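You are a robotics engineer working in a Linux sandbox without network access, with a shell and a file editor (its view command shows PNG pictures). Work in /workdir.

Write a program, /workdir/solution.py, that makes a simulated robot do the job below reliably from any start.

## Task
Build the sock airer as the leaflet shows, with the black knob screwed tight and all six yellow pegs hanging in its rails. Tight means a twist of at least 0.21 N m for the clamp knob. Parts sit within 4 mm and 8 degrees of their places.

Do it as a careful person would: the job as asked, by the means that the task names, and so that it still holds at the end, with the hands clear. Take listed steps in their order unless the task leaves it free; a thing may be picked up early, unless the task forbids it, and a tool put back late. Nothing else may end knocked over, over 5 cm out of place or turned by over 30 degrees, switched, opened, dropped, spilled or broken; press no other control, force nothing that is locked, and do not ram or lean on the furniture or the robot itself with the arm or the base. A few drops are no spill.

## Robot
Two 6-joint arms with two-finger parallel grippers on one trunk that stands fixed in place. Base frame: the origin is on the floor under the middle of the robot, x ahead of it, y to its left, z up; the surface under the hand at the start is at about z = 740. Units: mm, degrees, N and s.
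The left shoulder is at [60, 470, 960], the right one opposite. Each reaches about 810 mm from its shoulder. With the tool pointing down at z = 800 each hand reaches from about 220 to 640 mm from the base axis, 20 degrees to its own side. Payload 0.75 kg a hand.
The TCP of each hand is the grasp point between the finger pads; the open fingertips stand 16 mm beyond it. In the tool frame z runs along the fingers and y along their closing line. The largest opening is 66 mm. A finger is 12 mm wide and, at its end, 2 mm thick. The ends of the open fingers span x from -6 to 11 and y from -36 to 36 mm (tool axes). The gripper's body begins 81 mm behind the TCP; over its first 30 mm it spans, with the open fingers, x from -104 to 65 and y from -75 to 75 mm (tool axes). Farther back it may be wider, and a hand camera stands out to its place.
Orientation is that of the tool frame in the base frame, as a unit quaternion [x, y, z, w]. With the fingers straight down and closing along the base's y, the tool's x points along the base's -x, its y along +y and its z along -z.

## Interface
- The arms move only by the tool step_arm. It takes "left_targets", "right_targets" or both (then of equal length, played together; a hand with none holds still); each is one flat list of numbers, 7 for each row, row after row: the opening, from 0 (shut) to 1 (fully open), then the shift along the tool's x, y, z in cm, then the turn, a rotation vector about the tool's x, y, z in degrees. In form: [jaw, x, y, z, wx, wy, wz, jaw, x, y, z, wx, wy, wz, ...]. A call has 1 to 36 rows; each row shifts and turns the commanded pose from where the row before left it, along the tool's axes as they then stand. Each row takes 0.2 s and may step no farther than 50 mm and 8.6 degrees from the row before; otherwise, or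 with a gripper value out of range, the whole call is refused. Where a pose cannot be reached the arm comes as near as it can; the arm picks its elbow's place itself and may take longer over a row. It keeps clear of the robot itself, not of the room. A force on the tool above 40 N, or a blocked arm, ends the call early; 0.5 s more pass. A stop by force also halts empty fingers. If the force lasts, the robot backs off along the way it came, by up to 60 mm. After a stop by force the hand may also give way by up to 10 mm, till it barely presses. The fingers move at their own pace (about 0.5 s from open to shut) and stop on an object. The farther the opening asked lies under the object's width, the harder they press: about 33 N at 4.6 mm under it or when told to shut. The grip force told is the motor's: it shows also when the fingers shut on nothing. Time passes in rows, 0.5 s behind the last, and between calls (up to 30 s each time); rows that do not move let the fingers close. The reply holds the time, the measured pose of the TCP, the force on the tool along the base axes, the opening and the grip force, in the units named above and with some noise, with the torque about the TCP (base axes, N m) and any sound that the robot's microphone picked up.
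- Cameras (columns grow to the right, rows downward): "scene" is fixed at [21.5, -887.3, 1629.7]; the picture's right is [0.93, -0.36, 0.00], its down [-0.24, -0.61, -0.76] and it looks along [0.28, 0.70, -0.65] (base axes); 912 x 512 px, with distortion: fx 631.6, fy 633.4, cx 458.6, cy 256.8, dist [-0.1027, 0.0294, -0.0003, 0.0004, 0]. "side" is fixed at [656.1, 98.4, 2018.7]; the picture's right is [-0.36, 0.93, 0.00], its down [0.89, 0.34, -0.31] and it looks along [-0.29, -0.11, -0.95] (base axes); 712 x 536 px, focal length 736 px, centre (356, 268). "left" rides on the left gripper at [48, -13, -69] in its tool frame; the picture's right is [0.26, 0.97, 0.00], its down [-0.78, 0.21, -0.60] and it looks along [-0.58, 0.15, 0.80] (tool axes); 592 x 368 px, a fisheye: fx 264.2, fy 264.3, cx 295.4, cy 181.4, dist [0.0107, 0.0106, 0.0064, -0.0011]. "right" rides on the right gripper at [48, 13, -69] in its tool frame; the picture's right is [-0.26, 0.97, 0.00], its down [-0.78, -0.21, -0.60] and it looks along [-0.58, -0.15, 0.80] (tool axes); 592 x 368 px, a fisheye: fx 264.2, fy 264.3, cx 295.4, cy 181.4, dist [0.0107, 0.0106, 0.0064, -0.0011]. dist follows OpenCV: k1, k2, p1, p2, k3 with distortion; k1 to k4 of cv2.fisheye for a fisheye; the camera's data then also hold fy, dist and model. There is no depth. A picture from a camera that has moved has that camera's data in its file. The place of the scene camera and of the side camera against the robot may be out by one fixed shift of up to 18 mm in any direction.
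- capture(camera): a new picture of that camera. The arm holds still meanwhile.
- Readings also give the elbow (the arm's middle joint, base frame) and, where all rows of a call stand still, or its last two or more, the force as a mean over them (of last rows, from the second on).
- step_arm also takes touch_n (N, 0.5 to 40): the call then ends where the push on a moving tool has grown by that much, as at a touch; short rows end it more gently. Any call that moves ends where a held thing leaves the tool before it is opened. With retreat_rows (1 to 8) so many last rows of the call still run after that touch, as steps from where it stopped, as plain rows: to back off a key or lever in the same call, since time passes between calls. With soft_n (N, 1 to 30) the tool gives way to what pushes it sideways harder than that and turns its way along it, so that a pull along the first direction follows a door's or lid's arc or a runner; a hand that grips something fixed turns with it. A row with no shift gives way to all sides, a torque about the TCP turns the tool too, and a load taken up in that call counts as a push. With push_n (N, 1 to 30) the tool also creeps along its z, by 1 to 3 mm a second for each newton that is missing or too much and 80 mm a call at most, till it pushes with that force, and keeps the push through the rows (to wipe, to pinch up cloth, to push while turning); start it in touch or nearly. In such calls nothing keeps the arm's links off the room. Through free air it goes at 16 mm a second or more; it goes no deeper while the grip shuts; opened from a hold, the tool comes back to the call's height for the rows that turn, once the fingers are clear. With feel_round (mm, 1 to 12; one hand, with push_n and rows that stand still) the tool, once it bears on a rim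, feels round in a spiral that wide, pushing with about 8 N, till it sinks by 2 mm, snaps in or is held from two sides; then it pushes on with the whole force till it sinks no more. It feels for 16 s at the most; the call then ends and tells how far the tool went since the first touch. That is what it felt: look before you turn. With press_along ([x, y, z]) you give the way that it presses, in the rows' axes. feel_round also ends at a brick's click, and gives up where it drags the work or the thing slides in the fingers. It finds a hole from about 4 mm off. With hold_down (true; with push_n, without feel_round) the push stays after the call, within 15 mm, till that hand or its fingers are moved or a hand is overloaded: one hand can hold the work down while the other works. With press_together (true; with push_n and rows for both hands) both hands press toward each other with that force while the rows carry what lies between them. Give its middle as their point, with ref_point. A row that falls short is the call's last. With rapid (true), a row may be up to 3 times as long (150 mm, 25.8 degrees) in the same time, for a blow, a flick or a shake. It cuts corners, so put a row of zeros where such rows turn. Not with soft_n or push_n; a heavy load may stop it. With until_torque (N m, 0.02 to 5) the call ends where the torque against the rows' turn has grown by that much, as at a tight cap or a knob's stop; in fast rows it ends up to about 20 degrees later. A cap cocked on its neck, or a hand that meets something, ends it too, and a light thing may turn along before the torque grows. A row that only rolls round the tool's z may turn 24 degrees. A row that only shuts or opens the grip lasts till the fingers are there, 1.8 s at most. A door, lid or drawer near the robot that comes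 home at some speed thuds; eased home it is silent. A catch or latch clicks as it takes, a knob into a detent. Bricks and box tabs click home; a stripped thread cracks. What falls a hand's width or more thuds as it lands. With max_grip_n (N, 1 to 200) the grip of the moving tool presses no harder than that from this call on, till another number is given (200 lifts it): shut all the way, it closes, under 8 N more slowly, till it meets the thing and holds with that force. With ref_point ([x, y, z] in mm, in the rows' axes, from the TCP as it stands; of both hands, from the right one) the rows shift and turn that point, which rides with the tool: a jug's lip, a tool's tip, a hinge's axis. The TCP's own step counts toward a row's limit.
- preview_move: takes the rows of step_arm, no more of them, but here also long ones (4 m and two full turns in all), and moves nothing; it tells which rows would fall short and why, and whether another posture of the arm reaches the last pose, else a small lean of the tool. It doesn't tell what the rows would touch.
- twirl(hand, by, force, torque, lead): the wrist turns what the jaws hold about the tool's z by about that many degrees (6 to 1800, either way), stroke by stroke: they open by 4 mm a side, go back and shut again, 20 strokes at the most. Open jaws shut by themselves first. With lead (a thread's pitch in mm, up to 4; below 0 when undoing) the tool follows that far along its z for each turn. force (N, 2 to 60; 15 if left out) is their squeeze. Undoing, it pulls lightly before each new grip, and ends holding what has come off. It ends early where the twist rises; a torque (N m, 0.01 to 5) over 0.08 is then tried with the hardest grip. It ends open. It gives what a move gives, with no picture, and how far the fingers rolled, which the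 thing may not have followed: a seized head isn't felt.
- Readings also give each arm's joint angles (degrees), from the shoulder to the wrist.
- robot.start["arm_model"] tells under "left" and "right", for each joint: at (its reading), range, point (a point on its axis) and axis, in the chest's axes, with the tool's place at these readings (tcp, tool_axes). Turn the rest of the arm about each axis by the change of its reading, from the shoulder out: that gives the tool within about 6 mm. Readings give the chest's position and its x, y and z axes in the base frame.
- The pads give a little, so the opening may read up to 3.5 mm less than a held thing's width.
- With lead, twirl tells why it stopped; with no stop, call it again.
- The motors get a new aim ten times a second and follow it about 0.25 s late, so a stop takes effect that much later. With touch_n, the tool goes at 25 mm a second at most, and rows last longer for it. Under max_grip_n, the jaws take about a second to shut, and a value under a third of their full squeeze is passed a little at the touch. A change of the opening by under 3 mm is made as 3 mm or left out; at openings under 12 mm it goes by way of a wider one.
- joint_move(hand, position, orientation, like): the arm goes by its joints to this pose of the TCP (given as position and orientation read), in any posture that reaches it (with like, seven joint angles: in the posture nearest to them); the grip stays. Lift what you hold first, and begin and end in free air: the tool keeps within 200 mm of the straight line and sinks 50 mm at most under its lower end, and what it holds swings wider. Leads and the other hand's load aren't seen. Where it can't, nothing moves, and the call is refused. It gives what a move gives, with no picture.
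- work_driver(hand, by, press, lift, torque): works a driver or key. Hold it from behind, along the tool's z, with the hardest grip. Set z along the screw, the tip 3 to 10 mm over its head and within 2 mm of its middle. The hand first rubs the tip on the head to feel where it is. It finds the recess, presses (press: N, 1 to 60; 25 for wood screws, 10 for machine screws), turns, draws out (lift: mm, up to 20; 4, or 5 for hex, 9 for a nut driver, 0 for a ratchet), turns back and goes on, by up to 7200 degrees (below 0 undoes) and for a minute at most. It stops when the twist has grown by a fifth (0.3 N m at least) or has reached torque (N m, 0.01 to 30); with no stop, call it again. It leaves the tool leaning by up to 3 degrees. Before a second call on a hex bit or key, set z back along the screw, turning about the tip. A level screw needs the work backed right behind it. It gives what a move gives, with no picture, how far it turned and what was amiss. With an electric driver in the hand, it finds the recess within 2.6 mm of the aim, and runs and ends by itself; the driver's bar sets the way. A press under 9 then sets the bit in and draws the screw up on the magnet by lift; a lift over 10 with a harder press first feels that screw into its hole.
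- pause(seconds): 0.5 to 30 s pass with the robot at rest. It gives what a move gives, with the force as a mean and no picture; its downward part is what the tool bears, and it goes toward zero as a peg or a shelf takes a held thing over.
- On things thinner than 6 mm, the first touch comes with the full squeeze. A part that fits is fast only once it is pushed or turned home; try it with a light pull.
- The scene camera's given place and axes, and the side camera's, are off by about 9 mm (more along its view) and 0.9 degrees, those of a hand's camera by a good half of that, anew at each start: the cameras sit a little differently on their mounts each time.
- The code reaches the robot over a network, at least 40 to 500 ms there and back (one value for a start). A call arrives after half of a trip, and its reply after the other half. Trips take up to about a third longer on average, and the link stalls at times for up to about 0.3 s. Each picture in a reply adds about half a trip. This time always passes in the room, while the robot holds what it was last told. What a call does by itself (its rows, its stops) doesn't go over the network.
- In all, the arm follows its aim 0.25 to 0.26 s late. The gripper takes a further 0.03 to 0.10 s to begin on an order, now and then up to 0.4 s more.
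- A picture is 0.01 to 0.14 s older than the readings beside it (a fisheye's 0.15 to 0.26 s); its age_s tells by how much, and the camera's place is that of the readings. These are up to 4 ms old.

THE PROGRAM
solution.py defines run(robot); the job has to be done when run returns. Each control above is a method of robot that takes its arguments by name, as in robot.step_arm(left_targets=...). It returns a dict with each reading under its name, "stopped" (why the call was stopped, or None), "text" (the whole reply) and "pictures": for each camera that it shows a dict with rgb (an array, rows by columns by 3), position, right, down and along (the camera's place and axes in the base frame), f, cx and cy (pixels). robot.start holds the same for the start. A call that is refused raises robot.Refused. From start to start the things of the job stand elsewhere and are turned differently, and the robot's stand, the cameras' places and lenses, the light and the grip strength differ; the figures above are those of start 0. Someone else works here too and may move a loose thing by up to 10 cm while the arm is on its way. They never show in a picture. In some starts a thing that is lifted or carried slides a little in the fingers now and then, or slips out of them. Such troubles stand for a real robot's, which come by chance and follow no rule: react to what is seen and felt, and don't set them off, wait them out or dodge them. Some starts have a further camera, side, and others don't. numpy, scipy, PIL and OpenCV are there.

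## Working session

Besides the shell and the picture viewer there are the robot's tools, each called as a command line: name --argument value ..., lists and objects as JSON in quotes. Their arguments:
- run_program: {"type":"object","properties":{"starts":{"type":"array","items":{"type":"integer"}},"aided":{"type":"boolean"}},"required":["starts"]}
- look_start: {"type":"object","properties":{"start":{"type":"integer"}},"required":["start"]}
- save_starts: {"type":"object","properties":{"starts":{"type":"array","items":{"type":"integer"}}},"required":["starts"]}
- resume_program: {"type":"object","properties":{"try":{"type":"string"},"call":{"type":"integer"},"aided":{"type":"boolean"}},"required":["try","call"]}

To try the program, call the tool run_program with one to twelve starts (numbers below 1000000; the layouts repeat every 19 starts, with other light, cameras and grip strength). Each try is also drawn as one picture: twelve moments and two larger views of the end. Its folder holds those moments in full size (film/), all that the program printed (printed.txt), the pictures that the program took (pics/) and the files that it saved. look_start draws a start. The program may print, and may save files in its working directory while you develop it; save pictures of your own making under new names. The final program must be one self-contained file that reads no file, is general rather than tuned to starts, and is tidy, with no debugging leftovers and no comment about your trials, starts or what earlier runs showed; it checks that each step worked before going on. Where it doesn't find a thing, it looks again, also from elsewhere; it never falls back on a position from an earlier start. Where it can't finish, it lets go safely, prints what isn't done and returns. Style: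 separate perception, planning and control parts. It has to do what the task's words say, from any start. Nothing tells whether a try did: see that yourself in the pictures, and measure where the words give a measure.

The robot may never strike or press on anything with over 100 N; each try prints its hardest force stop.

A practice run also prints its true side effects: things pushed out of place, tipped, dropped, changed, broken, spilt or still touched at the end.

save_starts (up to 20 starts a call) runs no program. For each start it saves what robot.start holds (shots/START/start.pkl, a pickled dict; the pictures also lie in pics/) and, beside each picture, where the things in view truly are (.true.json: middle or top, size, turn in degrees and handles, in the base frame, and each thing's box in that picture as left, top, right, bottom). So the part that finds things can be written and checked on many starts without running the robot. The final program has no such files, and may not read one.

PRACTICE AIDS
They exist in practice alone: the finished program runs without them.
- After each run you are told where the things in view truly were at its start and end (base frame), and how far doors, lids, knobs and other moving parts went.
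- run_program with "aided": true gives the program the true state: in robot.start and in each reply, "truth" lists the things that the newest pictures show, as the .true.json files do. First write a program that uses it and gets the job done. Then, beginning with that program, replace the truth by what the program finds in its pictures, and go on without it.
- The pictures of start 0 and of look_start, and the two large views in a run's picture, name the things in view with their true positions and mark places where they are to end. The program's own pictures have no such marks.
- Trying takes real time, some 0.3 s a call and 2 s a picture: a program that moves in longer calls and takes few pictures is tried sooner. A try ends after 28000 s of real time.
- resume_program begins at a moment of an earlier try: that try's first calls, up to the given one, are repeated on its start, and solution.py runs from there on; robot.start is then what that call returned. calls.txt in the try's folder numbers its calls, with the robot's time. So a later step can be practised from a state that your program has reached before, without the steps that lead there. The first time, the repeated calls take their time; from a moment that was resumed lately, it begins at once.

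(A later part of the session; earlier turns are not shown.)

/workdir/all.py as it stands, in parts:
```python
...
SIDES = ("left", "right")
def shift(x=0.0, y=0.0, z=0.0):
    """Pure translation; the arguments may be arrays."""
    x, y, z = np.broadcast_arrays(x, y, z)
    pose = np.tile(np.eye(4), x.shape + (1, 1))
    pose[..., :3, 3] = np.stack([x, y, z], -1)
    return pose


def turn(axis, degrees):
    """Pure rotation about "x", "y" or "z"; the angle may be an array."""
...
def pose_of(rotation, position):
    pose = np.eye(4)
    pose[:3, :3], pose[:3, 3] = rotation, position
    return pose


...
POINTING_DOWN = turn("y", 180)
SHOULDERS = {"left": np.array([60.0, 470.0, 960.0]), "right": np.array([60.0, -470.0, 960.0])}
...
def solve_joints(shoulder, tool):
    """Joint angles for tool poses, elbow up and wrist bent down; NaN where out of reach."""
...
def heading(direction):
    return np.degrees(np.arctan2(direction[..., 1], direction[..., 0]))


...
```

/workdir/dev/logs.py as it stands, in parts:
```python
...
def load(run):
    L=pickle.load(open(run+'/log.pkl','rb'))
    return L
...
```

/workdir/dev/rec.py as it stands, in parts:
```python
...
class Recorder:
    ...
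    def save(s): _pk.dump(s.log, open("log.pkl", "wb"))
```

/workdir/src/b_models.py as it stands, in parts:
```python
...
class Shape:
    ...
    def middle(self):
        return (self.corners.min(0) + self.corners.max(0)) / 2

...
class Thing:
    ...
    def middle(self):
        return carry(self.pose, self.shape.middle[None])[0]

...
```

```bash
cd /workdir && cat src/c_vision.py
```

```text
# ======================================================================================
# Perception: pictures, and fitting the things' edges to them
# ======================================================================================

class View:
    """One picture of a hand camera, with the joint readings and the opening at that moment."""

    def __init__(self, picture, model, joints, opening):
        self.image = picture["rgb"].astype(np.float32)
        self.focal = np.array([picture["f"], picture["fy"]])
        self.centre = np.array([picture["cx"], picture["cy"]])
        self.lens = np.array(picture["dist"])
        self.model, self.joints, self.opening = model, joints, opening
        self.place()
        self.mask_fingers()

    def place(self, correction=(0, 0, 0, 0, 0, 0)):
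        """Puts the camera where the arm's model has it, apart from a small correction."""
        self.camera = self.model.camera(self.joints) @ from_twist(np.array(correction, float))
        self.tool = self.camera @ inverse(self.model.mount())

    def mask_fingers(self):
        """Marks the pixels that show the fingers or lie outside the lens's circle."""
        rim = np.ones(self.image.shape[:2], np.uint8)
        cv2.circle(rim, tuple(int(c) for c in self.centre), 287, 0, -1)
        rim[:4] = rim[-4:] = rim[:, :4] = rim[:, -4:] = 1
        self.hidden = (rim > 0) | self.covered_by(carry(self.tool, hull) for hull in finger_hulls(self.opening))

    def covered_by(self, hulls):
        """The pixels in or next to the outlines of convex sets of points."""
        mask = np.zeros(self.image.shape[:2], np.uint8)
        steps = np.linspace(0, 1, 8, endpoint=False)[:, None]
        for hull in hulls:
            points = carry(inverse(self.camera), hull)
            if points[:, 2].max() > 2:
                points[:, 2] = np.maximum(points[:, 2], 2)
                flat = (points[:, :2] / points[:, 2:]).astype(np.float32)
                corners = unit(points[cv2.convexHull(flat, returnPoints=False)[:, 0]])
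                border = corners[:, None] * (1 - steps) + np.roll(corners, -1, 0)[:, None] * steps
                cv2.fillPoly(mask, [np.round(self.pixels(border.reshape(-1, 3))).astype(np.int32)], 1)
        return cv2.dilate(mask, np.ones((7, 7), np.uint8)) > 0

    def _stretch(self, angle):
        k, square = self.lens.astype(angle.dtype), angle * angle
        return 1 + square * (k[0] + square * (k[1] + square * (k[2] + square * k[3])))

    def pixels(self, points):
        """Pixels of points given in the camera's frame."""
        radius = np.hypot(points[..., 0], points[..., 1]) + 1e-6
        angle = np.arctan2(radius, points[..., 2])
        return points[..., :2] * (angle * self._stretch(angle) / radius)[..., None] * self.focal + self.centre

    def project(self, points):
        return self.pixels(carry(inverse(self.camera), points))

    def rays(self, pixels):
        """Directions, in the camera's frame, that belong to pixels."""
        flat = (pixels - self.centre) / self.focal
        angle = radius = length(flat) + 1e-9
        for _ in range(6):
            angle = radius / self._stretch(angle)
        return np.concatenate([flat * (np.sin(angle) / radius)[..., None], np.cos(angle)[..., None]], -1)

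    def cells(self, pixels):
        """Row and column indices of pixels; those outside fall on the hidden border."""
        height, width = self.hidden.shape
        cells = np.clip(pixels + 0.5, 0, [width - 1, height - 1]).astype(int)
        return cells[..., 1], cells[..., 0]

    def contrast_across(self, pixels, normals, reach):
        """Colour contrast along short lines across an edge: offsets, and one row for each line."""
        offsets = np.arange(-reach - 1, reach + 1.01, 0.5)
        lines = pixels[:, None] + normals[:, None] * offsets[:, None]
        colours = 0
        for side in (-1, 0, 1):
            at = (lines + side * normals[:, None, ::-1] * [1, -1]).astype(np.float32)
            colours += cv2.remap(self.image, at, None, cv2.INTER_CUBIC, borderMode=cv2.BORDER_REPLICATE) / 3
        change = length(colours[:, 4:] - colours[:, :-4])
        return offsets[2:-2], change / (colours[:, 2:-2].mean(-1) + 40) * 160


def blocked(eye, points, thing, margin):
    """Which of the points the thing, grown by `margin`, hides from `eye`."""
    eye, points = carry(inverse(thing.pose), eye[None])[0], carry(inverse(thing.pose), points)
    way = points - eye + 1e-9
    hit = np.zeros(len(points), bool)
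    for centre, half, is_round in thing.shape.solids:
        ends = (centre - eye + np.array([[[-1]], [[1]]]) * (half + margin)) / way
        enter, leave = ends.min(0).max(1), ends.max(0).min(1)
        if is_round:
            a, b = (way[:, :2] ** 2).sum(1), way[:, :2] @ (eye - centre)[:2]
            root = np.sqrt(np.maximum(b * b - a * (length((eye - centre)[:2]) ** 2 - (half[0] + margin) ** 2), 0))
            enter, leave = np.maximum(enter, (-b - root) / a), np.minimum(leave, (-b + root) / a)
        hit |= (enter < leave) & (enter < 1) & (leave > 0)
    return hit


class EdgeSamples:
    """Points on model edges as one view should show them, and where it does show edges."""

    def __init__(self, view, frame, points, directions, spacing):
        self.view, self.points = view, points
        local = carry(frame, points)
        self.pixels = view.pixels(local)
        tangents = (view.pixels(carry(frame, points + 0.1 * directions)) - self.pixels) / 0.1
        self.normals = unit(tangents)[:, ::-1] * [-1, 1]
        self.worth = np.minimum(length(tangents) * spacing / 3, 1)
        self.weights = self.worth

    @classmethod
    def of(cls, view, thing, others):
        """The edges of the thing that neither it, the fingers nor the other things hide."""
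        eye = view.camera[:3, 3]
        own_eye = carry(inverse(thing.pose), eye[None])[0]
        edges, hollow = thing.shape.outline_from(own_eye)
        sight = own_eye - edges[:, 0]
        facing = (unit(sight)[:, None] * edges[:, 2:]).sum(-1)
        thin = (facing.min(1) > 0) & (facing.min(1) < length(sight) / 900)
        keep = np.where(hollow, facing[:, 0] > 0.15, (facing.max(1) > 0.05) & ~thin)
        edges = edges[keep]
        world = carry(thing.pose, edges[:, 0])
        keep = ~view.hidden[view.cells(view.project(world))] & ~blocked(eye, world, thing, -0.6)
        for other in others:
            if other is not thing and keep.any() and may_overlap(eye, thing, other):
                keep &= ~blocked(eye, world + unit(eye - world) * 3, other, 0.8)
        return cls(view, inverse(view.camera) @ thing.pose, edges[keep, 0], edges[keep, 1], thing.shape.step)

    def match(self, spread):
        """Takes for each sample the best edge within some `spread` pixels."""
        offsets, contrast = self.view.contrast_across(self.pixels, self.normals, max(3, round(2.5 * spread)))
        inner = contrast[:, 1:-1]
        peaks = (inner >= contrast[:, :-2]) & (inner > contrast[:, 2:]) & (inner > 9)
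        merit = peaks * np.sqrt(inner) * np.exp(-offsets[1:-1] ** 2 / (2 * spread ** 2))
        best, rows = merit.argmax(1) + 1, np.arange(len(merit))
        a, b, c = (contrast[rows, best + k] for k in (-1, 0, 1))
        self.offsets = offsets[best] + 0.25 * (a - c) / np.minimum(a - 2 * b + c, -1e-6)
        self.found = self.pixels + self.normals * self.offsets[:, None]
        self.weights = self.worth * (merit.max(1) > 0) * np.minimum(b / 35, 1)
        return self

    def linearise(self, frame):
        """Misfits in pixels, and their slopes for a twist of the points in their own frame."""
        local = carry(frame, self.points)
        pixels = self.view.pixels(local)
        moved = self.view.pixels(local + 0.01 * frame[:3, :3].T[:, None])
        slopes = ((moved - pixels) * self.normals).sum(-1).T / 0.01
        return pixels, np.hstack([slopes, np.radians(np.cross(self.points, slopes))])

    def equations(self, frame, spread):
        """Robust normal equations for a twist of the points in their own frame."""
        pixels, slopes = self.linearise(frame)
        misfit = ((pixels - self.found) * self.normals).sum(1)
        weighted = slopes * (self.weights / (1 + (2 * misfit / spread) ** 2) / spread ** 2)[:, None]
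        return weighted.T @ slopes, weighted.T @ misfit

    def support(self):
        """How much of the outline the picture bears out, and how much it could."""
        borne_out = np.sqrt(self.weights * self.worth) * np.exp(-self.offsets ** 2 / 0.9)
        return np.array([borne_out.sum(), self.worth.sum()])


def may_overlap(eye, a, b):
    """Whether two things can overlap in a picture taken from `eye`."""
    sights = [thing.middle() - eye for thing in (a, b)]
    sizes = [min(1, thing.shape.radius / length(sight)) for thing, sight in zip((a, b), sights)]
    return angle_between(*sights) < np.degrees(np.arcsin(sizes).sum())


def freedom(thing, frame, spreads):
    """The thing's own twists that stand for one standard deviation along each axis of `frame`."""
    return adjoint(inverse(thing.pose) @ frame) * np.asarray(spreads, float)


def lying_freedom(thing, mm, degrees):
    """Freedom of a thing that rests on the table."""
    return freedom(thing, shift(*thing.middle()), [mm, mm, 0, 0, 0, degrees])


ARM_SPREADS = np.array([1.5, 1.5, 1.5, 3, 3, 3, 8, 8, 10, 2, 2, 4.5, 0.35, 0.35, 0.35])
VIEW_SPREADS = np.array([0.6, 0.6, 0.6, 0.12, 0.12, 0.12])
STILL = np.zeros(6)


def error_slopes(pose_now, model):
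    """Twists of `pose_now()` for one standard deviation of each of the arm's errors."""
    errors, before, slopes = model.errors, inverse(pose_now()), []
    for nudge in 0.01 * np.diag(ARM_SPREADS):
        model.errors = errors + nudge
        slopes.append(before @ pose_now())
    model.errors = errors
    return to_twist(np.array(slopes)).T / 0.01


def adjust(views, loose, schedule, fixed=(), screens=(), view_spreads=VIEW_SPREADS, calibrate=False):
    """Moves things, and the cameras a little, till the things' edges lie on those in the pictures.

    `loose` maps things to their freedom, `fixed` things only steady the cameras and `screens`
    only hide. `schedule` gives the search widths in pixels. With `calibrate` the arms' errors
    are fitted too, helped by the fingers' outline. Returns the support for each thing.
    """
    models = list(dict.fromkeys(view.model for view in views)) if calibrate else []
    columns, size = {}, 0
    for item in [*views, *loose, *models]:
        width = 15 if item in models else 6
        columns[item], size = np.arange(size, size + width), size + width
    x = np.zeros(size)
    for model in models:
        x[columns[model]] = model.errors / ARM_SPREADS
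    first_poses = {thing: thing.pose for thing in loose}
    things = [*loose, *fixed]

    def settle():
        for model in models:
            model.errors = x[columns[model]] * ARM_SPREADS
        for view in views if view_spreads.any() else ():
            view.place(x[columns[view]] * view_spreads)
        for thing, twists in loose.items():
            thing.pose = first_poses[thing] @ from_twist(twists @ x[columns[thing]])

    def add(samples, frame, spread, *blocks):
        matrix, vector = samples.equations(frame, spread)
        index = np.concatenate([columns[item] for item, _ in blocks])
        slopes = np.hstack([slope for _, slope in blocks])
        normal[np.ix_(index, index)] += slopes.T @ matrix @ slopes
        gradient[index] += slopes.T @ vector

    settle()
    for spread in schedule:
        seen = {(view, thing): EdgeSamples.of(view, thing, [*things, *screens]) for view in views for thing in things}
        seen = {key: samples.match(spread) for key, samples in seen.items() if len(samples.points) > 3}
        fingers, arm_slopes = {}, {}
        for view in views if calibrate else ():
            view.mask_fingers()
            mount = view.model.mount()
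            outline = finger_outline(view.opening, mount[:3, 3])
            fingers[view] = EdgeSamples(view, inverse(mount), *outline, 2.0).match(2 * spread - 1)
            arm_slopes[view] = error_slopes(lambda v=view: v.model.camera(v.joints), view.model)
        for _ in range(2):
            normal, gradient = np.eye(size), x.copy()
            for (view, thing), samples in seen.items():
                frame = inverse(view.camera) @ thing.pose
                from_camera = -adjoint(inverse(frame))
                blocks = [(view, from_camera * view_spreads)]
                blocks += [(thing, loose[thing])] if thing in loose else []
                blocks += [(view.model, from_camera @ arm_slopes[view])] if calibrate else []
                add(samples, frame, spread, *blocks)
            for view, samples in fingers.items():
                mount = view.model.mount()
                add(samples, inverse(mount), 2 * spread - 1, (view.model, -adjoint(mount) @ np.diag(ARM_SPREADS)[9:]))
            x -= np.linalg.solve(normal, gradient)
            settle()
    support = {thing: np.array([0.0, 3.0]) for thing in things}
    for (_, thing), samples in seen.items():
        support[thing] += samples.support()
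    return {thing: found / possible for thing, (found, possible) in support.items()}
```

```bash
cd /workdir && cat src/d_finding.py; cat dev/lib.py dev/rec.py dev/logs.py dev/ex6.py dev/t6.py
```

```text
# ======================================================================================
# Perception: colours, calibration, and finding the things on the table
# ======================================================================================

COLOURS = ("other", "table", "clear", "plain", "black", "wood", "yellow", "red", "blue")
TABLE_BOUNDS = np.array([[180.0, -600.0], [780.0, 600.0]])


def tints(view):
    """For each pixel: log ratios of red and of blue to green, and the log brightness."""
    logs = np.log(cv2.GaussianBlur(view.image, (0, 0), 0.9) + 8)
    return logs[..., 0] - logs[..., 1], logs[..., 2] - logs[..., 1], logs[..., 1]


def label_colours(views):
    """Gives each view a picture of colour names, judged against the table's own colour."""
    grid = np.stack(np.meshgrid(np.arange(300, 580, 8.0), np.arange(-400, 400, 8.0), [TABLE_Z]), -1).reshape(-1, 3)
    for model in dict.fromkeys(view.model for view in views):
        own = [(view, tints(view), view.cells(view.project(grid))) for view in views if view.model is model]
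        ground = np.concatenate([np.stack(maps, -1)[cells][~view.hidden[cells]] for view, maps, cells in own])
        table = np.percentile(ground, 35, axis=0)
        for width in (0.12, 0.08, 0.06, 0.06):
            table = np.median(ground[(np.abs(ground - table) < [width, 2.5 * width, 9]).all(1)], axis=0)
        for view, maps, _ in own:
            red, blue, light = (part - level for part, level in zip(maps, table))
            rules = {"blue": (blue > 0.25) & (blue - red > 0.4),
                     "red": (red > 0.58) & (blue > -0.4),
                     "yellow": (red > 0.07) & (blue < -0.12 - 1.15 * red),
                     "wood": red > 0.21,
                     "black": (light < -0.45) & (red + 0.4 * blue > 0.075),
                     "plain": red + 0.15 * blue > 0.075,
                     "other": (red < -0.25) | (blue < -0.3),
                     "clear": red < -0.035}
            view.labels = np.select(list(rules.values()), [COLOURS.index(name) for name in rules],
                                    COLOURS.index("table")).astype(np.uint8)


def colour_spots(view, colour, height, least, most):
    """Rays to the middles of whole patches of one colour with a fitting area (mm2)."""
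    count, labels = cv2.connectedComponents((view.labels == COLOURS.index(colour)).astype(np.uint8))
    cut = labels[cv2.dilate(view.hidden.astype(np.uint8), np.ones((3, 3), np.uint8)) > 0]
    spots = []
    for label in np.setdiff1d(np.nonzero(np.bincount(labels.ravel()) > 30)[0], np.append(cut, 0)):
        rays = view.rays(np.argwhere(labels == label)[:, ::-1])
        dips = np.maximum(-(rays @ view.camera[2, :3]), 0.2)
        area = len(rays) * ((view.camera[2, 3] - TABLE_Z - height) / dips.mean() / view.focal[0]) ** 2
        if dips.mean() > 0.5 and least < area < most:
            spots.append(unit((rays / dips[:, None] ** 4).sum(0)))
    return spots


def calibrate_roughly(views):
    """First fit of the arms' errors: red, blue and yellow spots must agree between the views."""
    marks = (("red", 12, 2500, 9000), ("blue", 7, 900, 4500), ("yellow", 38, 200, 1400))
    spots = [(i, k, ray, TABLE_Z + mark[1]) for i, view in enumerate(views) for k, mark in enumerate(marks)
             for ray in colour_spots(view, *mark)]
    index, kind, rays, heights = (np.array(column) for column in zip(*spots))
    a, b = np.nonzero(np.triu((kind[:, None] == kind) & (index[:, None] != index)))
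    models = list(dict.fromkeys(view.model for view in views))

    def differences(x):
        for model, part in zip(models, x.reshape(len(models), 9)):
            model.errors[:9] = part * ARM_SPREADS[:9]
        cameras = np.array([view.model.camera(view.joints) for view in views])[index]
        ways = (cameras[:, :3, :3] @ rays[:, :, None])[..., 0]
        places = cameras[:, :2, 3] + ways[:, :2] * ((heights - cameras[:, 2, 3]) / ways[:, 2])[:, None]
        return places[a] - places[b]

    x = np.zeros(9 * len(models))
    for spread in np.geomspace(50, 4, 16):
        misfit = differences(x)
        slopes = np.stack([(differences(x + nudge) - misfit) / 0.01 for nudge in 0.01 * np.eye(len(x))], -1)
        trust = np.where(kind[a] == 2, 0.5 * (spread < 20), 1.0)
        weights = trust * np.exp(-(misfit ** 2).sum(1) / (2 * spread ** 2)) / max(spread / 2, 4) ** 2
        x -= np.linalg.solve(np.einsum("n,nij,nik->jk", weights, slopes, slopes) + np.eye(len(x)),
                             np.einsum("n,nij,ni->j", weights, slopes, misfit) + x)
    differences(x)
    for view in views:
        view.place()


class Votes:
    """For each cell of the space over the table, the share of views that see each colour there."""

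    def __init__(self, views, step, height, ignored=()):
        self.step = step
        self.origin = np.append(TABLE_BOUNDS[0], TABLE_Z + step / 2)
        axes = [np.arange(low, high, step) for low, high in zip(self.origin, [*TABLE_BOUNDS[1], TABLE_Z + height])]
        self.points = np.stack(np.meshgrid(*axes, indexing="ij"), -1)
        points = self.points.reshape(-1, 3).astype(np.float32)
        votes = np.zeros((len(COLOURS), len(points)), np.float32)
        for view in views:
            local = carry(inverse(view.camera).astype(np.float32), points)
            cells = view.cells(view.pixels(local))
            hidden = view.hidden | view.covered_by(hull for thing in ignored for hull in thing.hulls())
            weights = ~hidden[cells] * (350 / np.maximum(length(local), 300)) ** 3
            votes[view.labels[cells], np.arange(len(points))] += weights
        self.shares = (votes / (votes.sum(0) + 0.2)).reshape(len(COLOURS), *self.points.shape[:3])

    def share(self, *colours):
        return sum(self.shares[COLOURS.index(colour)] for colour in colours)

    def best_poses(self, kind, taken, count):
        """Resting poses whose inside shows the thing's colour and whose surroundings do not."""
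        shape = SHAPES[kind]
        empty = np.minimum(self.share("table", "clear") * 2.5, 1)
        own = self.share(*{"wood": ("wood", "plain"), "plain": ("plain", "black"), "black": ("black", "plain")}
                         .get(shape.colour, (shape.colour,)))
        inside, outside = (own, -own) if shape.colour == "clear" else (own - empty, (empty - own) / 2)
        seeds = ndimage.uniform_filter(inside[:, :, 2], 3) > 0.15
        seeds = np.argwhere(seeds)
        seeds = seeds[(seeds % (1 + int(shape.radius > 60) + int(shape.radius > 200)) == 0).all(1)]
        for thing in taken:
            seeds = seeds[thing.distance(self.points[seeds[:, 0], seeds[:, 1], 2]) > 3]
        pad = int(shape.radius / self.step) + 6
        inside, outside = (np.pad(volume, ((pad, pad), (pad, pad), (0, 0))) for volume in (inside, outside))
        strides = np.array(inside.strides) // inside.itemsize
        rng = np.random.default_rng(0)
        body, halo = (rng.permutation(shape.cloud(max(3.5, shape.radius / 40), *bounds)) for bounds in ((-99, -2), (7, 13)))
        found = []
        for way, rest in enumerate(resting_poses(kind)):
            sweep = 360 / len(symmetries(kind)) if way == 0 else 360
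            poses = turn("z", np.arange(0, sweep, np.clip(250 / shape.radius, 2, 15))) @ rest
            scores = np.zeros((len(poses), len(seeds)))
            for volume, cloud in ((inside, body), (outside, halo)):
                heights = carry(rest, cloud)[:, 2] - TABLE_Z
                cloud = cloud[(heights > 1) & (heights < self.step * volume.shape[2] - 1)][:90]
                for score, cells in zip(scores, np.round((carry(poses, cloud) - self.origin * Z) / self.step).astype(int)):
                    score += volume.ravel()[((seeds + pad) @ strides[:2])[:, None] + cells @ strides].mean(1)
            best = scores.argmax(0)
            found += [(score - 0.05 * (way > 0), way, seed, poses[k]) for score, seed, k in zip(scores.max(0), seeds, best)]
        chosen = []
        for score, way, seed, pose in sorted(found, key=lambda entry: -entry[0]):
            if len(chosen) == count or score < 0.25:
                break
            if all(way != other or length(seed - place) * self.step > 22 for _, other, place, _ in chosen):
                chosen.append((score, way, seed, shift(*self.points[seed[0], seed[1], 0, :2]) @ pose))
        return [(score, pose) for score, _, _, pose in chosen]


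def best_views(views, thing, count):
    """The views that show most of the thing."""
    seen = [EdgeSamples.of(view, thing, []).worth.sum() for view in views]
    return [views[k] for k in np.argsort(seen)[::-1][:count]]


def fit_resting(views, thing, others):
    """Fits a thing that lies on the table, tries its other ways to stand, and returns the support."""
    tries = []
    schedule = (7, 5, 4, 3, 2, 1.5, 1) if thing.kind in ("leaflet", "cover") else (3, 2, 1.5, 1)
    for pose in look_alikes(thing):
        trial = Thing(thing.kind, pose)
        support = adjust(views, {trial: lying_freedom(trial, 5, 12)}, schedule, screens=others, view_spreads=STILL)
        tries.append((support[trial], trial.pose))
    support, thing.pose = max(tries, key=lambda entry: entry[0])
    return support


def look_alikes(thing):
    """Poses that colours alone cannot tell from the thing's own."""
    if thing.kind == "base":
        return thing.pose @ turn("z", [0, 30, 60])
    if thing.kind == "peg" and abs(thing.pose[2, 2]) > 0.9:
        return thing.pose @ turn("z", np.arange(0, 180, 30))
    if thing.kind in ("peg", "white rail", "red rail"):
        rests = [rest for rest in resting_poses(thing.kind) if thing.kind != "peg" or abs(rest[2, 2]) < 0.9]
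        axis = 2 if thing.kind == "peg" else 0
        return [shift(*thing.middle()[:2]) @ turn("z", heading(thing.pose[:3, axis]) - heading(rest[:3, axis])) @ rest
                for rest in rests]
    return [thing.pose]


def heading(direction):
    return np.degrees(np.arctan2(direction[..., 1], direction[..., 0]))


def overlaps(a, b):
    return (b.distance(carry(a.pose, a.shape.cloud(max(4.0, a.shape.radius / 20), -99, -1))) < -3).any()


def find_things(views, kinds, known):
    """Finds things of the given kinds (one for each mention) beside those already known."""
    votes = Votes(views, 4.0, 108)
    found = []
    for kind in [kind for kind in SEARCH_ORDER if kind in kinds]:
        wanted, rated = kinds.count(kind), []
        others = known + found
        candidates = votes.best_poses(kind, others, wanted + 3)
        if kind == "post":
            candidates = [(1.2, block.pose @ shift(z=6)) for block in others if block.kind == "post block"] + candidates
        for score, pose in candidates:
            if score > min(candidates[:wanted], key=lambda entry: entry[0])[0] - 0.25:
                thing = Thing(kind, pose)
                support = fit_resting(best_views(views, thing, 6), thing, others)
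                rated.append((score + 1.5 * support, thing, score, support))
        DEBUG.append((kind, [(round(r[2], 2), round(r[3], 2)) for r in rated]))
        for _, thing, _, support in sorted(rated, key=lambda entry: -entry[0]):
            rivals = [other for other in known + found if (kind, other.kind) != ("post", "post block")]
            if wanted and support > (0.15 if kind == "cover" else 0.38) and not any(overlaps(thing, other) for other in rivals):
                found.append(thing)
                wanted -= 1
    return found


DEBUG = []
SEARCH_ORDER = ("base", "hub", "disc", "red rail", "white rail", "peg block", "leaflet", "post block", "post", "peg", "knob", "cover")
FURNISHINGS = ["peg block", "post block", "leaflet", "cover"]


def calibrate(views):
    """Finds both arms' errors from the survey's pictures."""
    adjust(views, {}, (4, 3, 2, 1, 1), calibrate=True)
    label_colours(views)
    calibrate_roughly(views)
    marks = find_things(views, ["base", "hub", "disc", "red rail", "white rail", "peg block", "post block"], [])
    adjust(views, {thing: lying_freedom(thing, 20, 5) for thing in marks}, (4, 3, 2.5, 2, 1.5, 1, 1), calibrate=True)


class Ground:
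    """The table's outline and the heights of whatever stands on it apart from the known things."""

    def __init__(self, views, known):
        votes = Votes(views, 6.0, 280, ignored=known)
        self.step, self.origin = votes.step, votes.origin[:2]
        bare = votes.share("table", "clear")
        top = cv2.morphologyEx((bare[:, :, 0] > 0.6).astype(np.uint8), cv2.MORPH_OPEN, np.ones((5, 5), np.uint8))
        self.table = cv2.fillConvexPoly(np.zeros_like(top), cv2.convexHull(cv2.findNonZero(top)), 1) > 0
        filled = bare < 0.12
        foot = filled[:, :, 1] & (votes.share(*COLOURS)[:, :, 1] > 0.6) & ndimage.binary_erosion(self.table, iterations=3, border_value=1)
        for thing in known:
            if thing.kind == "leaflet":
                cells = (next(thing.hulls())[:, 1::-1] - self.origin[::-1]) / self.step
                under = cv2.fillConvexPoly(np.zeros_like(top), cv2.convexHull(cells.astype(np.int32)), 1)
                foot &= ~ndimage.binary_dilation(under, iterations=3)
        foot = ndimage.binary_dilation(ndimage.binary_opening(foot, np.ones((2, 2))))
        filled = ndimage.binary_dilation(filled, np.ones((3, 3, 1)))
        self.heights = foot * np.cumprod(filled[:, :, 1:], axis=2).sum(2) * self.step + foot * self.step
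import sys,glob,pickle,time,json
sys.path[:0]=['/workdir/dev','/workdir']
exec(compile(''.join(open(f).read() for f in sorted(glob.glob('/workdir/src/*.py'))),'/workdir/all.py','exec'))
open('/workdir/all.py','w').write(''.join(open(f).read() for f in sorted(glob.glob('/workdir/src/*.py'))))
from logs import load,full,pic
from mont import mont
np.set_printoptions(suppress=True,linewidth=220,precision=2)
cv2.setNumThreads(1)
KIND={'airer base':'base','airer post':'post','square hub':'hub','white rail':'white rail','red rail':'red rail','sock peg':'peg','round clamp disc':'disc','clamp knob':'knob','peg block':'peg block','post block':'post block','roller cover':'cover'}
def tcp(rep,h): return pose_of(Rotation.from_quat(rep[h+'_orientation']).as_matrix(),rep[h+'_position'])
def campose(p): return pose_of(Rotation.from_matrix(np.c_[p['right'],p['down'],p['along']]).as_matrix(),p['position'])
def survey_views(run,use_cam=True):
    L=load(run);models={h:ArmModel(h) for h in SIDES};views=[];st=L[0][2];truth={}
    rm={h:inverse(tcp(st,h))@campose(st['pictures'][h]) for h in SIDES}
    for n,k,r in L:
        if isinstance(r,dict):
            for t in r.get('truth',[]): truth.setdefault((t['name'],round(t['centre'][0]/8),round(t['centre'][1]/8)),t)
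        if n in('step_arm','start'): last=r
        if n=='capture':
            h=k['camera'];p=pic(r['pictures'][h]);T=campose(p)@inverse(rm[h]) if use_cam else tcp(last,h)
            views.append(View(p,models[h],solve_joints(SHOULDERS[h],T),last[h+'_width']))
    return models,views,list(truth.values())
def truth_things(truth):
    return [Thing(KIND[t['name']],shift(*t['centre'][:2],t['foot_top_z'][0])@turn('z',t['yaw'])) for t in truth if t['name'] in KIND and t['tilt']<5]
def draw(v,things,sc=2,gamma=.8,match=False):
    im=cv2.resize((255*(v.image[...,::-1]/255)**gamma).astype(np.uint8),None,fx=sc,fy=sc,interpolation=cv2.INTER_CUBIC)
    for t in things:
        s=EdgeSamples.of(v,t,things)
        if len(s.points)<2: continue
        s.match(1)
        for p,o,w in zip(s.pixels,s.offsets,s.weights): cv2.circle(im,tuple(np.round(((p+.5)*sc-.5)*16).astype(int)),int(6*sc),(255,0,255) if w>0 and abs(o)<.9 or not match else (255,255,0),-1,cv2.LINE_AA,4)
    return im[::-1,::-1].copy()
def calibrated(run):
    models,views,truth=survey_views(run);e,c,th=pickle.load(open('/workdir/dev/cal7.pkl','rb'))[run]
    for h in SIDES: models[h].errors=e[h].copy()
    for v,cc in zip(views,c): v.place(cc);v.mask_fingers()
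    return models,views,[Thing(k,p) for k,p in th],truth
def compare(things,truth):
    tt=[t for t in truth if t['name'] in KIND];A=[];B=[]
    for t in things:
        if t.kind in('base','hub','disc','red rail','white rail','post block'):
            c=[x for x in tt if KIND[x['name']]==t.kind]
            if c: A.append(t.middle()[:2]);B.append(c[0]['centre'][:2])
    A=np.array(A);B=np.array(B);a=A-A.mean(0);b=B-B.mean(0);th=np.degrees(np.arctan2((a[:,0]*b[:,1]-a[:,1]*b[:,0]).sum(),(a*b).sum()))
    G=shift(*B.mean(0))@turn('z',th)@shift(*-A.mean(0));out=[]
    for t in things:
        c=[x for x in tt if KIND[x['name']]==t.kind];m=carry(G,t.middle()[None])[0]
        if not c: continue
        x=min(c,key=lambda x:length(m[:2]-x['centre'][:2]));p=360/len(symmetries(t.kind));dy=(heading((G@t.pose)[:3,0])-x['yaw']+p/2)%p-p/2
        e=length(m[:2]-x['centre'][:2])
        if e>2.5 or (p>20 and abs(dy)>7) or (t.pose[2,2]<.9)!=(x['tilt']>20): out.append(f"{t.kind} {e:.1f}mm {dy:.0f}deg up{t.pose[2,2]:.1f}/{x['tilt']}")
    return f'n={len(things)} gauge {B.mean(0)-A.mean(0)} {th:.1f}',out
def topview(g,things):
    im=np.zeros(g.heights.shape+(3,),np.uint8);im[g.table]=(0,80,0);hm=cv2.applyColorMap(np.clip(g.heights*.9,0,255).astype(np.uint8),cv2.COLORMAP_JET);im[g.heights>0]=hm[g.heights>0]
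    im=cv2.resize(im,None,fx=3,fy=3,interpolation=cv2.INTER_NEAREST)
    for t in things:
        for h in t.hulls(): cv2.polylines(im,[cv2.convexHull((((h[:,:2]-g.origin)/g.step+.5)*3)[:,::-1].astype(np.int32))],True,(255,255,255))
    return im[::-1,::-1].copy()

# ---- dev only: recorder -------------------------------------------------------------
import pickle as _pk, time as _tm, traceback as _tb
class Recorder:
    def __init__(s, robot):
        s._r = robot; s.start = robot.start; s.Refused = robot.Refused
        s.log = [("start", {}, s._strip(robot.start))]
    def _strip(s, rep):
        out = dict(rep)
        out["pictures"] = {k: dict(v, rgb=cv2.imencode(".png", v["rgb"], [cv2.IMWRITE_PNG_COMPRESSION, 1])[1]) for k, v in rep.get("pictures", {}).items()}
        return out
    def note(s, tag, **kw): s.log.append(("note", dict(kw, tag=tag), None))
    def __getattr__(s, name):
        def call(**kw):
            try: rep = getattr(s._r, name)(**kw)
            except s.Refused as e:
                s.log.append((name, kw, str(e))); raise
            s.log.append((name, kw, s._strip(rep))); return rep
        return call
    def save(s): _pk.dump(s.log, open("log.pkl", "wb"))
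import pickle,cv2,glob,numpy as np
def load(run):
    L=pickle.load(open(run+'/log.pkl','rb'))
    return L
def pic(p): return dict(p,rgb=cv2.imdecode(p['rgb'],1))
def full(rep): return dict(rep,pictures={k:pic(v) for k,v in rep['pictures'].items()})
SURVEY=[([-60,0,100,5,76,-53],33),([-56,28,62,20,75,-100],66),([-37,41,39,-14,86,-135],66),([-29,36,45,0,86,-2],12),
        ([-32,35,48,11,86,134],33),([-11,35,46,2,99,67],66),([15,7,90,-13,90,116],50),([-20,-21,122,11,88,51],66)]
PARK=[5,-25,110,0,90,0]
MIRROR={'left':np.ones(6),'right':np.array([-1,1,1,-1,1,-1.])}
def tcp(rep,h): return pose_of(Rotation.from_quat(rep[h+'_orientation']).as_matrix(),rep[h+'_position'])
class A:
    def __init__(s,r,h): s.r=r;s.h=h;s.aim=tcp(r.start,h);s.q=solve_joints(SHOULDERS[h],s.aim);s.jaw=1.
    def rows(s,qs,**kw):
        Ts=link_frames(SHOULDERS[s.h],np.array(qs))[2];tw=to_twist(inverse(np.concatenate([s.aim[None],Ts[:-1]]))@Ts);tw[:,:3]/=10
        s.rep=s.r.step_arm(**{s.h+'_targets':np.c_[np.full(len(tw),s.jaw),tw].ravel().tolist()},**kw);s.aim=Ts[-1];s.q=np.array(qs[-1],float)
        s.r.note('aim',h=s.h,q=s.q.copy())
        extra=[l for l in s.rep['text'].split('\n') if not l.startswith(('time','left','right','chest'))]
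        if extra or s.rep['stopped']: print(extra,s.rep['stopped'])
    def go(s,q,hold=1,**kw):
        for n in range(1,80):
            qs=np.linspace(s.q,q,n+1);T=link_frames(SHOULDERS[s.h],qs)[2];d,a=gap(T[:-1],T[1:])
            if d.max()<40 and a.max()<8.3: break
        qs=list(qs[1:])+[qs[-1]]*hold
        for i in range(0,len(qs),36): s.rows(qs[i:i+36],**kw)
def survey(r):
    arms={h:A(r,h) for h in SIDES}
    arms['right'].go(PARK*MIRROR['right'],hold=0)
    for h in SIDES:
        a=arms[h]
        for q,w in (SURVEY if h=='left' else SURVEY[::-1]):
            a.jaw=w/66;a.go(q*MIRROR[h]);r.capture(camera=h)
        a.jaw=1;a.go(PARK*MIRROR[h],hold=0)
    return arms
def run(robot):
    r=Recorder(robot)
    try: survey(r)
    finally: r.save()
exec(open('/workdir/dev/lib.py').read())
from multiprocessing import Pool
def one(run):
    t0=time.time();models,views,truth=survey_views(run)
    calibrate(views);t1=time.time();DEBUG.clear()
    things=find_things(views,KIT+FURNISHINGS,[]);t2=time.time()
    adjust(views,{t:lying_freedom(t,5,5) for t in things},(1.5,1,1),calibrate=True)
    g=Ground(views,things)
    print(run[9:],round(t1-t0),round(t2-t1),round(time.time()-t2),*compare(things,truth),'\n   ',[(k,np.array(v).tolist()) for k,v in DEBUG if k in('leaflet','knob','cover')])
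    pickle.dump((models,things,g),open(run+'/world.pkl','wb'))
    return topview(g,things)
with Pool(2) as p: mont(p.map(one,sorted(glob.glob(sys.argv[1]))),'view/a.png',3,1)
```

```bash
cd /workdir; ls; ls runs | head -50; ls start0/pics
```

```text
all.py
dev
mont.py
pics
runs
shots
solution.py
src
start0
view
002_start0
003_start9
004_start10
004_start2
005_start10
007_start1007
007_start11
007_start123456
007_start2
007_start3
007_start39
007_start4
007_start5
007_start6
007_start7
007_start8
007_start9
000_left.json
000_left.png
000_right.json
000_right.png
000_scene.json
000_scene.png
000_side.json
000_side.png
```

View /workdir/start0/pics/000_scene.png

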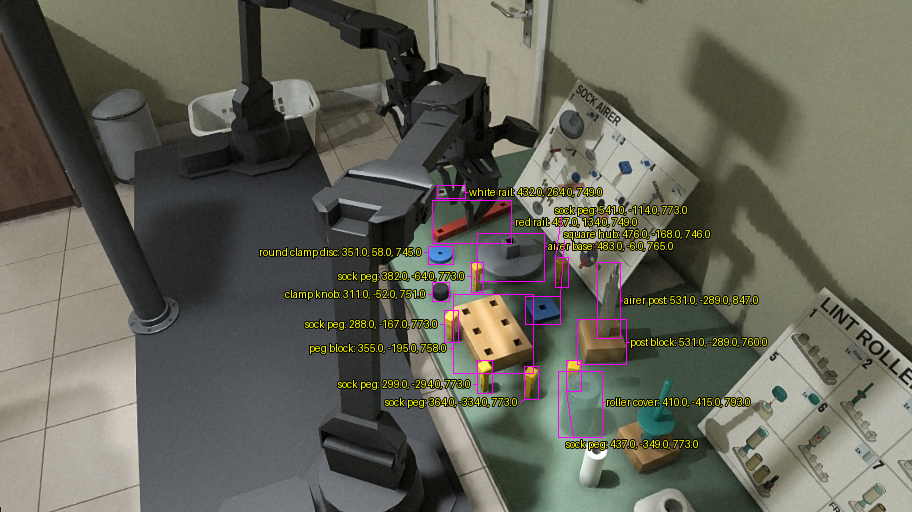

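```bash
cd /workdir && tail -5 runs/007_start2/calls.txt; cat > dev/show.py <<'EOF'
exec(open('/workdir/dev/lib.py').read())
models,things,g=pickle.load(open(sys.argv[1]+'/world.pkl','rb'))
for t in things: print(t.kind,t.middle(),round(heading(t.pose[:3,0])),round(t.pose[2,2],2))
for h in SIDES: print(h,models[h].errors)
EOF
python dev/show.py runs/007_start2; cat mont.py
```

```text
31 49.7 s step_arm
32 49.8 s capture
33 52.1 s step_arm
34 52.2 s capture
35 55.1 s step_arm
base [469.34  74.05 765.95] 86 1.0
hub [457.21 -56.51 746.  ] 78 1.0
disc [329.56 122.99 745.  ] 14 1.0
red rail [441.2  186.35 749.  ] 1 1.0
white rail [452.96 304.29 749.  ] -144 1.0
peg block [ 358.45 -141.32  758.  ] 90 1.0
post block [ 469.56 -208.17  760.  ] 70 1.0
post [ 469.5  -208.18  847.  ] 70 1.0
peg [554.85 -38.48 772.15] 10 1.0
peg [ 528.44 -123.4   772.15] 134 1.0
peg [ 383.09 -244.25  772.15] 128 1.0
peg [ 499.89 -338.78  772.15] -176 1.0
peg [289.64 -98.62 772.15] -120 1.0
peg [ 286.88 -157.98  772.15] -92 1.0
knob [344.76   3.81 751.  ] 10 1.0
cover [ 415.62 -362.01  793.  ] -1 1.0
left [-0.92  0.3  -0.5   4.07  0.47 -1.19 -0.99  0.44  4.4   0.42 -1.07  7.36 -0.38 -0.03  0.73]
right [ 0.28 -0.07 -0.49  0.34  0.29 -2.56  5.64  1.05  0.96  1.12 -3.89  2.53 -0.19  0.1  -0.2 ]
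import sys,cv2,numpy as np
def mont(files,out,cols=3,scale=1.0,rot=False):
    ims=[]
    for f in files:
        im=cv2.imread(f) if isinstance(f,str) else f
        if rot: im=im[::-1,::-1].copy()
        im=cv2.resize(im,None,fx=scale,fy=scale,interpolation=cv2.INTER_CUBIC if scale>1 else cv2.INTER_AREA)
        if isinstance(f,str): cv2.putText(im,f.split('/')[-1][:-4],(3,14),0,0.5,(0,255,255),1)
        ims.append(im)
    h=max(i.shape[0] for i in ims);w=max(i.shape[1] for i in ims)
    ims=[cv2.copyMakeBorder(i,0,h-i.shape[0],0,w-i.shape[1],0) for i in ims]
    cols=min(cols,len(ims))
    while len(ims)%cols: ims.append(np.zeros_like(ims[0]))
    cv2.imwrite(out,np.vstack([np.hstack(ims[i:i+cols]) for i in range(0,len(ims),cols)]))
if __name__=='__main__':
    mont(sys.argv[4:],sys.argv[1],int(sys.argv[2]),abs(float(sys.argv[3])),float(sys.argv[3])<0)
```

```bash
cd /workdir && cat > dev/ex8.py <<'EOF'
import os
def tcp(rep,h): return pose_of(Rotation.from_quat(rep[h+'_orientation']).as_matrix(),rep[h+'_position'])
def brief(rep,h='right'):
    T=tcp(rep,h);q=solve_joints(SHOULDERS[h],T)
    print('  ',rep['time'],T[:3,3].round(1),q.round(2),'F',rep[h+'_ft_force'],'w',rep[h+'_width'],rep[h+'_grip_force'],[l for l in rep['text'].split('\n') if not l.startswith(('time','left','right','chest'))],rep['stopped'])
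def run(robot):
    np.set_printoptions(suppress=True,linewidth=200)
    r=Recorder(robot);h='right'
    try:
        print(os.getcwd(),os.path.exists('/workdir/all.py'),os.listdir('.'))
        print(robot.start['text'])
        p=r.preview_move(right_targets=[1,0,0,0,0,0,0]);print('PREV',p['text'],list(p.keys()))
        T=shift(345,4,900)@POINTING_DOWN@turn('z',0)
        T=shift(290,-260,880)@POINTING_DOWN
        rep=r.joint_move(hand=h,position=T[:3,3].tolist(),orientation=Rotation.from_matrix(T[:3,:3]).as_quat().tolist());print(solve_joints(SHOULDERS[h],T).round(2));brief(rep)
        brief(r.pause(seconds=1))
        brief(r.step_arm(right_targets=[0,0,0,0,0,0,0]*2))
        p=r.preview_move(right_targets=[0,0,0,100,0,0,0]);print('PREV',p['text'])
        p=r.preview_move(right_targets=[0,-50,0,0,0,0,0]);print('PREV',p['text'])
        brief(r.step_arm(right_targets=[0,0,0,3,0,0,0]*3))
        brief(r.step_arm(right_targets=[0,0,0,.3,0,0,0]*25,touch_n=6))
        p=r.preview_move(right_targets=[0,-50,0,0,0,0,0]);print('PREV',p['text'])
        brief(r.pause(seconds=1))
        brief(r.step_arm(right_targets=[0,0,0,0,0,0,0]*2))
        brief(r.step_arm(right_targets=[0,0,0,-1,0,0,0]*3))
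        p=r.preview_move(right_targets=[0,-50,0,0,0,0,0]);print('PREV',p['text'])
        brief(r.step_arm(right_targets=[0,0,0,0,0,0,0]*20,push_n=5))
        p=r.preview_move(right_targets=[0,-50,0,0,0,0,0]);print('PREV',p['text'])
        brief(r.pause(seconds=1))
        brief(r.step_arm(right_targets=[0,0,0,-1,0,0,0]*1))
        brief(r.step_arm(right_targets=[0,0,0,0,0,0,0]*10,push_n=8,feel_round=3))
        p=r.preview_move(right_targets=[0,-50,0,0,0,0,0]);print('PREV',p['text'])
        brief(r.step_arm(right_targets=[0,0,0,-3,0,0,0]*3))
        rep=r.joint_move(hand=h,position=T[:3,3].tolist(),orientation=Rotation.from_matrix(T[:3,:3]).as_quat().tolist());brief(rep)
        rep=r.joint_move(hand=h,position=(T[:3,3]+[0,0,-3]).tolist(),orientation=Rotation.from_matrix(T[:3,:3]).as_quat().tolist());brief(rep)
        rep=r.joint_move(hand=h,position=(T[:3,3]+[0,0,-3]).tolist(),orientation=Rotation.from_matrix(T[:3,:3]).as_quat().tolist());brief(rep)
        rep=r.twirl(hand=h,by=360,lead=1.25,torque=.3);brief(rep)
    finally: r.save()
EOF
cat src/a_geometry.py dev/rec.py dev/ex8.py > solution.py
```

```text
(no output)
```

resume_program --try "007_start2" --call 35

```text
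start 2: the program ran to its end; ended at 100 s after 24 calls; force stops 0; side effects: none; picture: runs/008_start2/film.png
truly, at the start (base frame, mm): airer base middle [467.0, 68.0, 765.0], turned 174.0 degrees; airer post middle [465.0, -212.0, 847.0], turned -110.0 degrees; square hub middle [454.0, -61.0, 746.0], turned 78.0 degrees; white rail middle [453.0, 297.0, 749.0], turned 35.0 degrees; red rail middle [440.0, 180.0, 749.0], turned 1.0 degrees; sock peg middle [525.0, -128.0, 773.0], turned 135.0 degrees; sock peg middle [284.0, -161.0, 773.0], turned -93.0 degrees; sock peg middle [379.0, -248.0, 773.0], turned -54.0 degrees; sock peg middle [287.0, -102.0, 773.0], turned 61.0 degrees; sock peg middle [495.0, -342.0, 773.0], turned 6.0 degrees; sock peg middle [552.0, -44.0, 773.0], turned 7.0 degrees; round clamp disc middle [329.0, 118.0, 745.0], turned 78.0 degrees; clamp knob middle [343.0, 0.0, 751.0], turned -156.0 degrees; peg block middle [355.0, -145.0, 758.0], turned -90.0 degrees; roller cover middle [410.0, -365.0, 793.0], turned 90.0 degrees; post block middle [465.0, -212.0, 760.0], turned -110.0 degrees
truly, at the end (base frame, mm): airer base middle [467.0, 68.0, 765.0], turned 174.0 degrees; airer post middle [465.0, -212.0, 847.0], turned -110.0 degrees; square hub middle [454.0, -61.0, 746.0], turned 78.0 degrees; white rail middle [453.0, 297.0, 749.0], turned 35.0 degrees; red rail middle [440.0, 180.0, 749.0], turned 1.0 degrees; sock peg middle [525.0, -128.0, 773.0], turned 135.0 degrees; sock peg middle [284.0, -161.0, 773.0], turned -93.0 degrees; sock peg middle [379.0, -248.0, 773.0], turned -54.0 degrees; sock peg middle [287.0, -102.0, 773.0], turned 61.0 degrees; sock peg middle [495.0, -342.0, 773.0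], turned 6.0 degrees; sock peg middle [552.0, -44.0, 773.0], turned 7.0 degrees; round clamp disc middle [329.0, 118.0, 745.0], turned 78.0 degrees; clamp knob middle [343.0, 0.0, 751.0], turned -156.0 degrees; roller cover middle [410.0, -365.0, 793.0], turned 90.0 degrees; peg block middle [355.0, -145.0, 758.0], turned -90.0 degrees; post block middle [465.0, -212.0, 760.0], turned -110.0 degrees
h as was asked; the commanded pose now lies on the row's line, as far along as the tool got"] stopped in row 14 (right hand): the force on the tool changed by as much as was asked; the commanded pose now lies on the row's line, as far along as the tool got
PREV right hand would fall short: row 1 (row 1: joint 2 at its end (1 is at the shoulder); short by 169.0 mm and 0.0 degrees; no clear posture reaches the last pose from here)
   66.4 [ 290.8 -260.2  755.5] [ 42.22  21.53 129.32   0.17  29.07  42.29] F [-0.9, 0.1, 4.5] w 0.0 19.3 [] None
   67.4 [ 290.7 -260.2  755.5] [ 42.23  21.53 129.33   0.17  29.06  42.31] F [0.5, 0.4, 3.2] w 0.0 19.1 [] None
   68.7 [ 288.  -262.4  778.7] [ 42.24  17.28 129.3    0.22  34.24  42.28] F [1.4, 1.8, -6.7] w 0.0 19.6 [] None
PREV right hand would fall short: row 1 (row 1: joint 2 at its end (1 is at the shoulder); short by 165.0 mm and 0.0 degrees; no clear posture reaches the last pose from here)
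   73.4 [ 291.8 -259.4  755.6] [ 42.29  21.47 129.41  -0.12  28.54  42.62] F [-1.8, -1.1, 8.0] w 0.0 19.7 [] None
PREV right hand would fall short: row 1 (row 1: joint 2 at its end (1 is at the shoulder); short by 169.0 mm and 0.0 degrees; no clear posture reaches the last pose from here)
   75.1 [ 291.7 -259.3  755.7] [ 42.27  21.48 129.35   0.05  28.68  42.46] F [-1.0, -0.9, 5.8] w 0.0 19.5 [] None
   75.8 [ 288.3 -262.3  755.7] [ 42.32  21.54 129.23  -0.09  30.2   42.63] F [2.0, 2.0, -5.9] w 0.0 19.4 [] None
   93.7 [ 291.3 -256.3  755.6] [ 42.74  21.97 128.34  -0.03  30.01  41.97] F [-12.1, -7.7, 16.4] w 0.0 19.8 ['the right tool went since the first touch: [-0.5, 3.4, 0.0]'] None
PREV right hand would fall short: row 1 (row 1: joint 2 at its end (1 is at the shoulder); short by 176.0 mm and 0.0 degrees; no clear posture reaches the last pose from here)
   94.9 [ 290.6 -258.   831.9] [ 42.58   9.51 126.13   0.03  45.74  42.56] F [-0.7, -0.9, -6.0] w 0.0 19.5 [] None
   95.9 [ 284.4 -264.1  866.5] [ 42.5    3.88 125.23   0.08  53.16  42.34] F [-0.8, -0.5, -5.3] w 0.0 19.1 [] None
   96.7 [ 284.8 -263.8  867. ] [ 42.48   3.8  125.21   0.08  53.1   42.32] F [2.1, 2.0, -2.1] w 0.0 19.9 [] None
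   97.5 [ 285.  -263.7  867.3] [ 42.47   3.79 125.14   0.08  53.17  42.31] F [1.4, 1.5, -1.8] w 0.0 19.5 [] None
   99.5 [ 285.4 -263.5  867.7] [ 42.45   3.72 125.14   0.09  53.09  42.28] F [1.5, 2.1, -2.3] w 0.0 19.4 ['fingers rolled: 0.0', 'strokes: 0', 'stopped: the jaws are shut, and hold nothing'] the jaws are shut, and hold nothing
```

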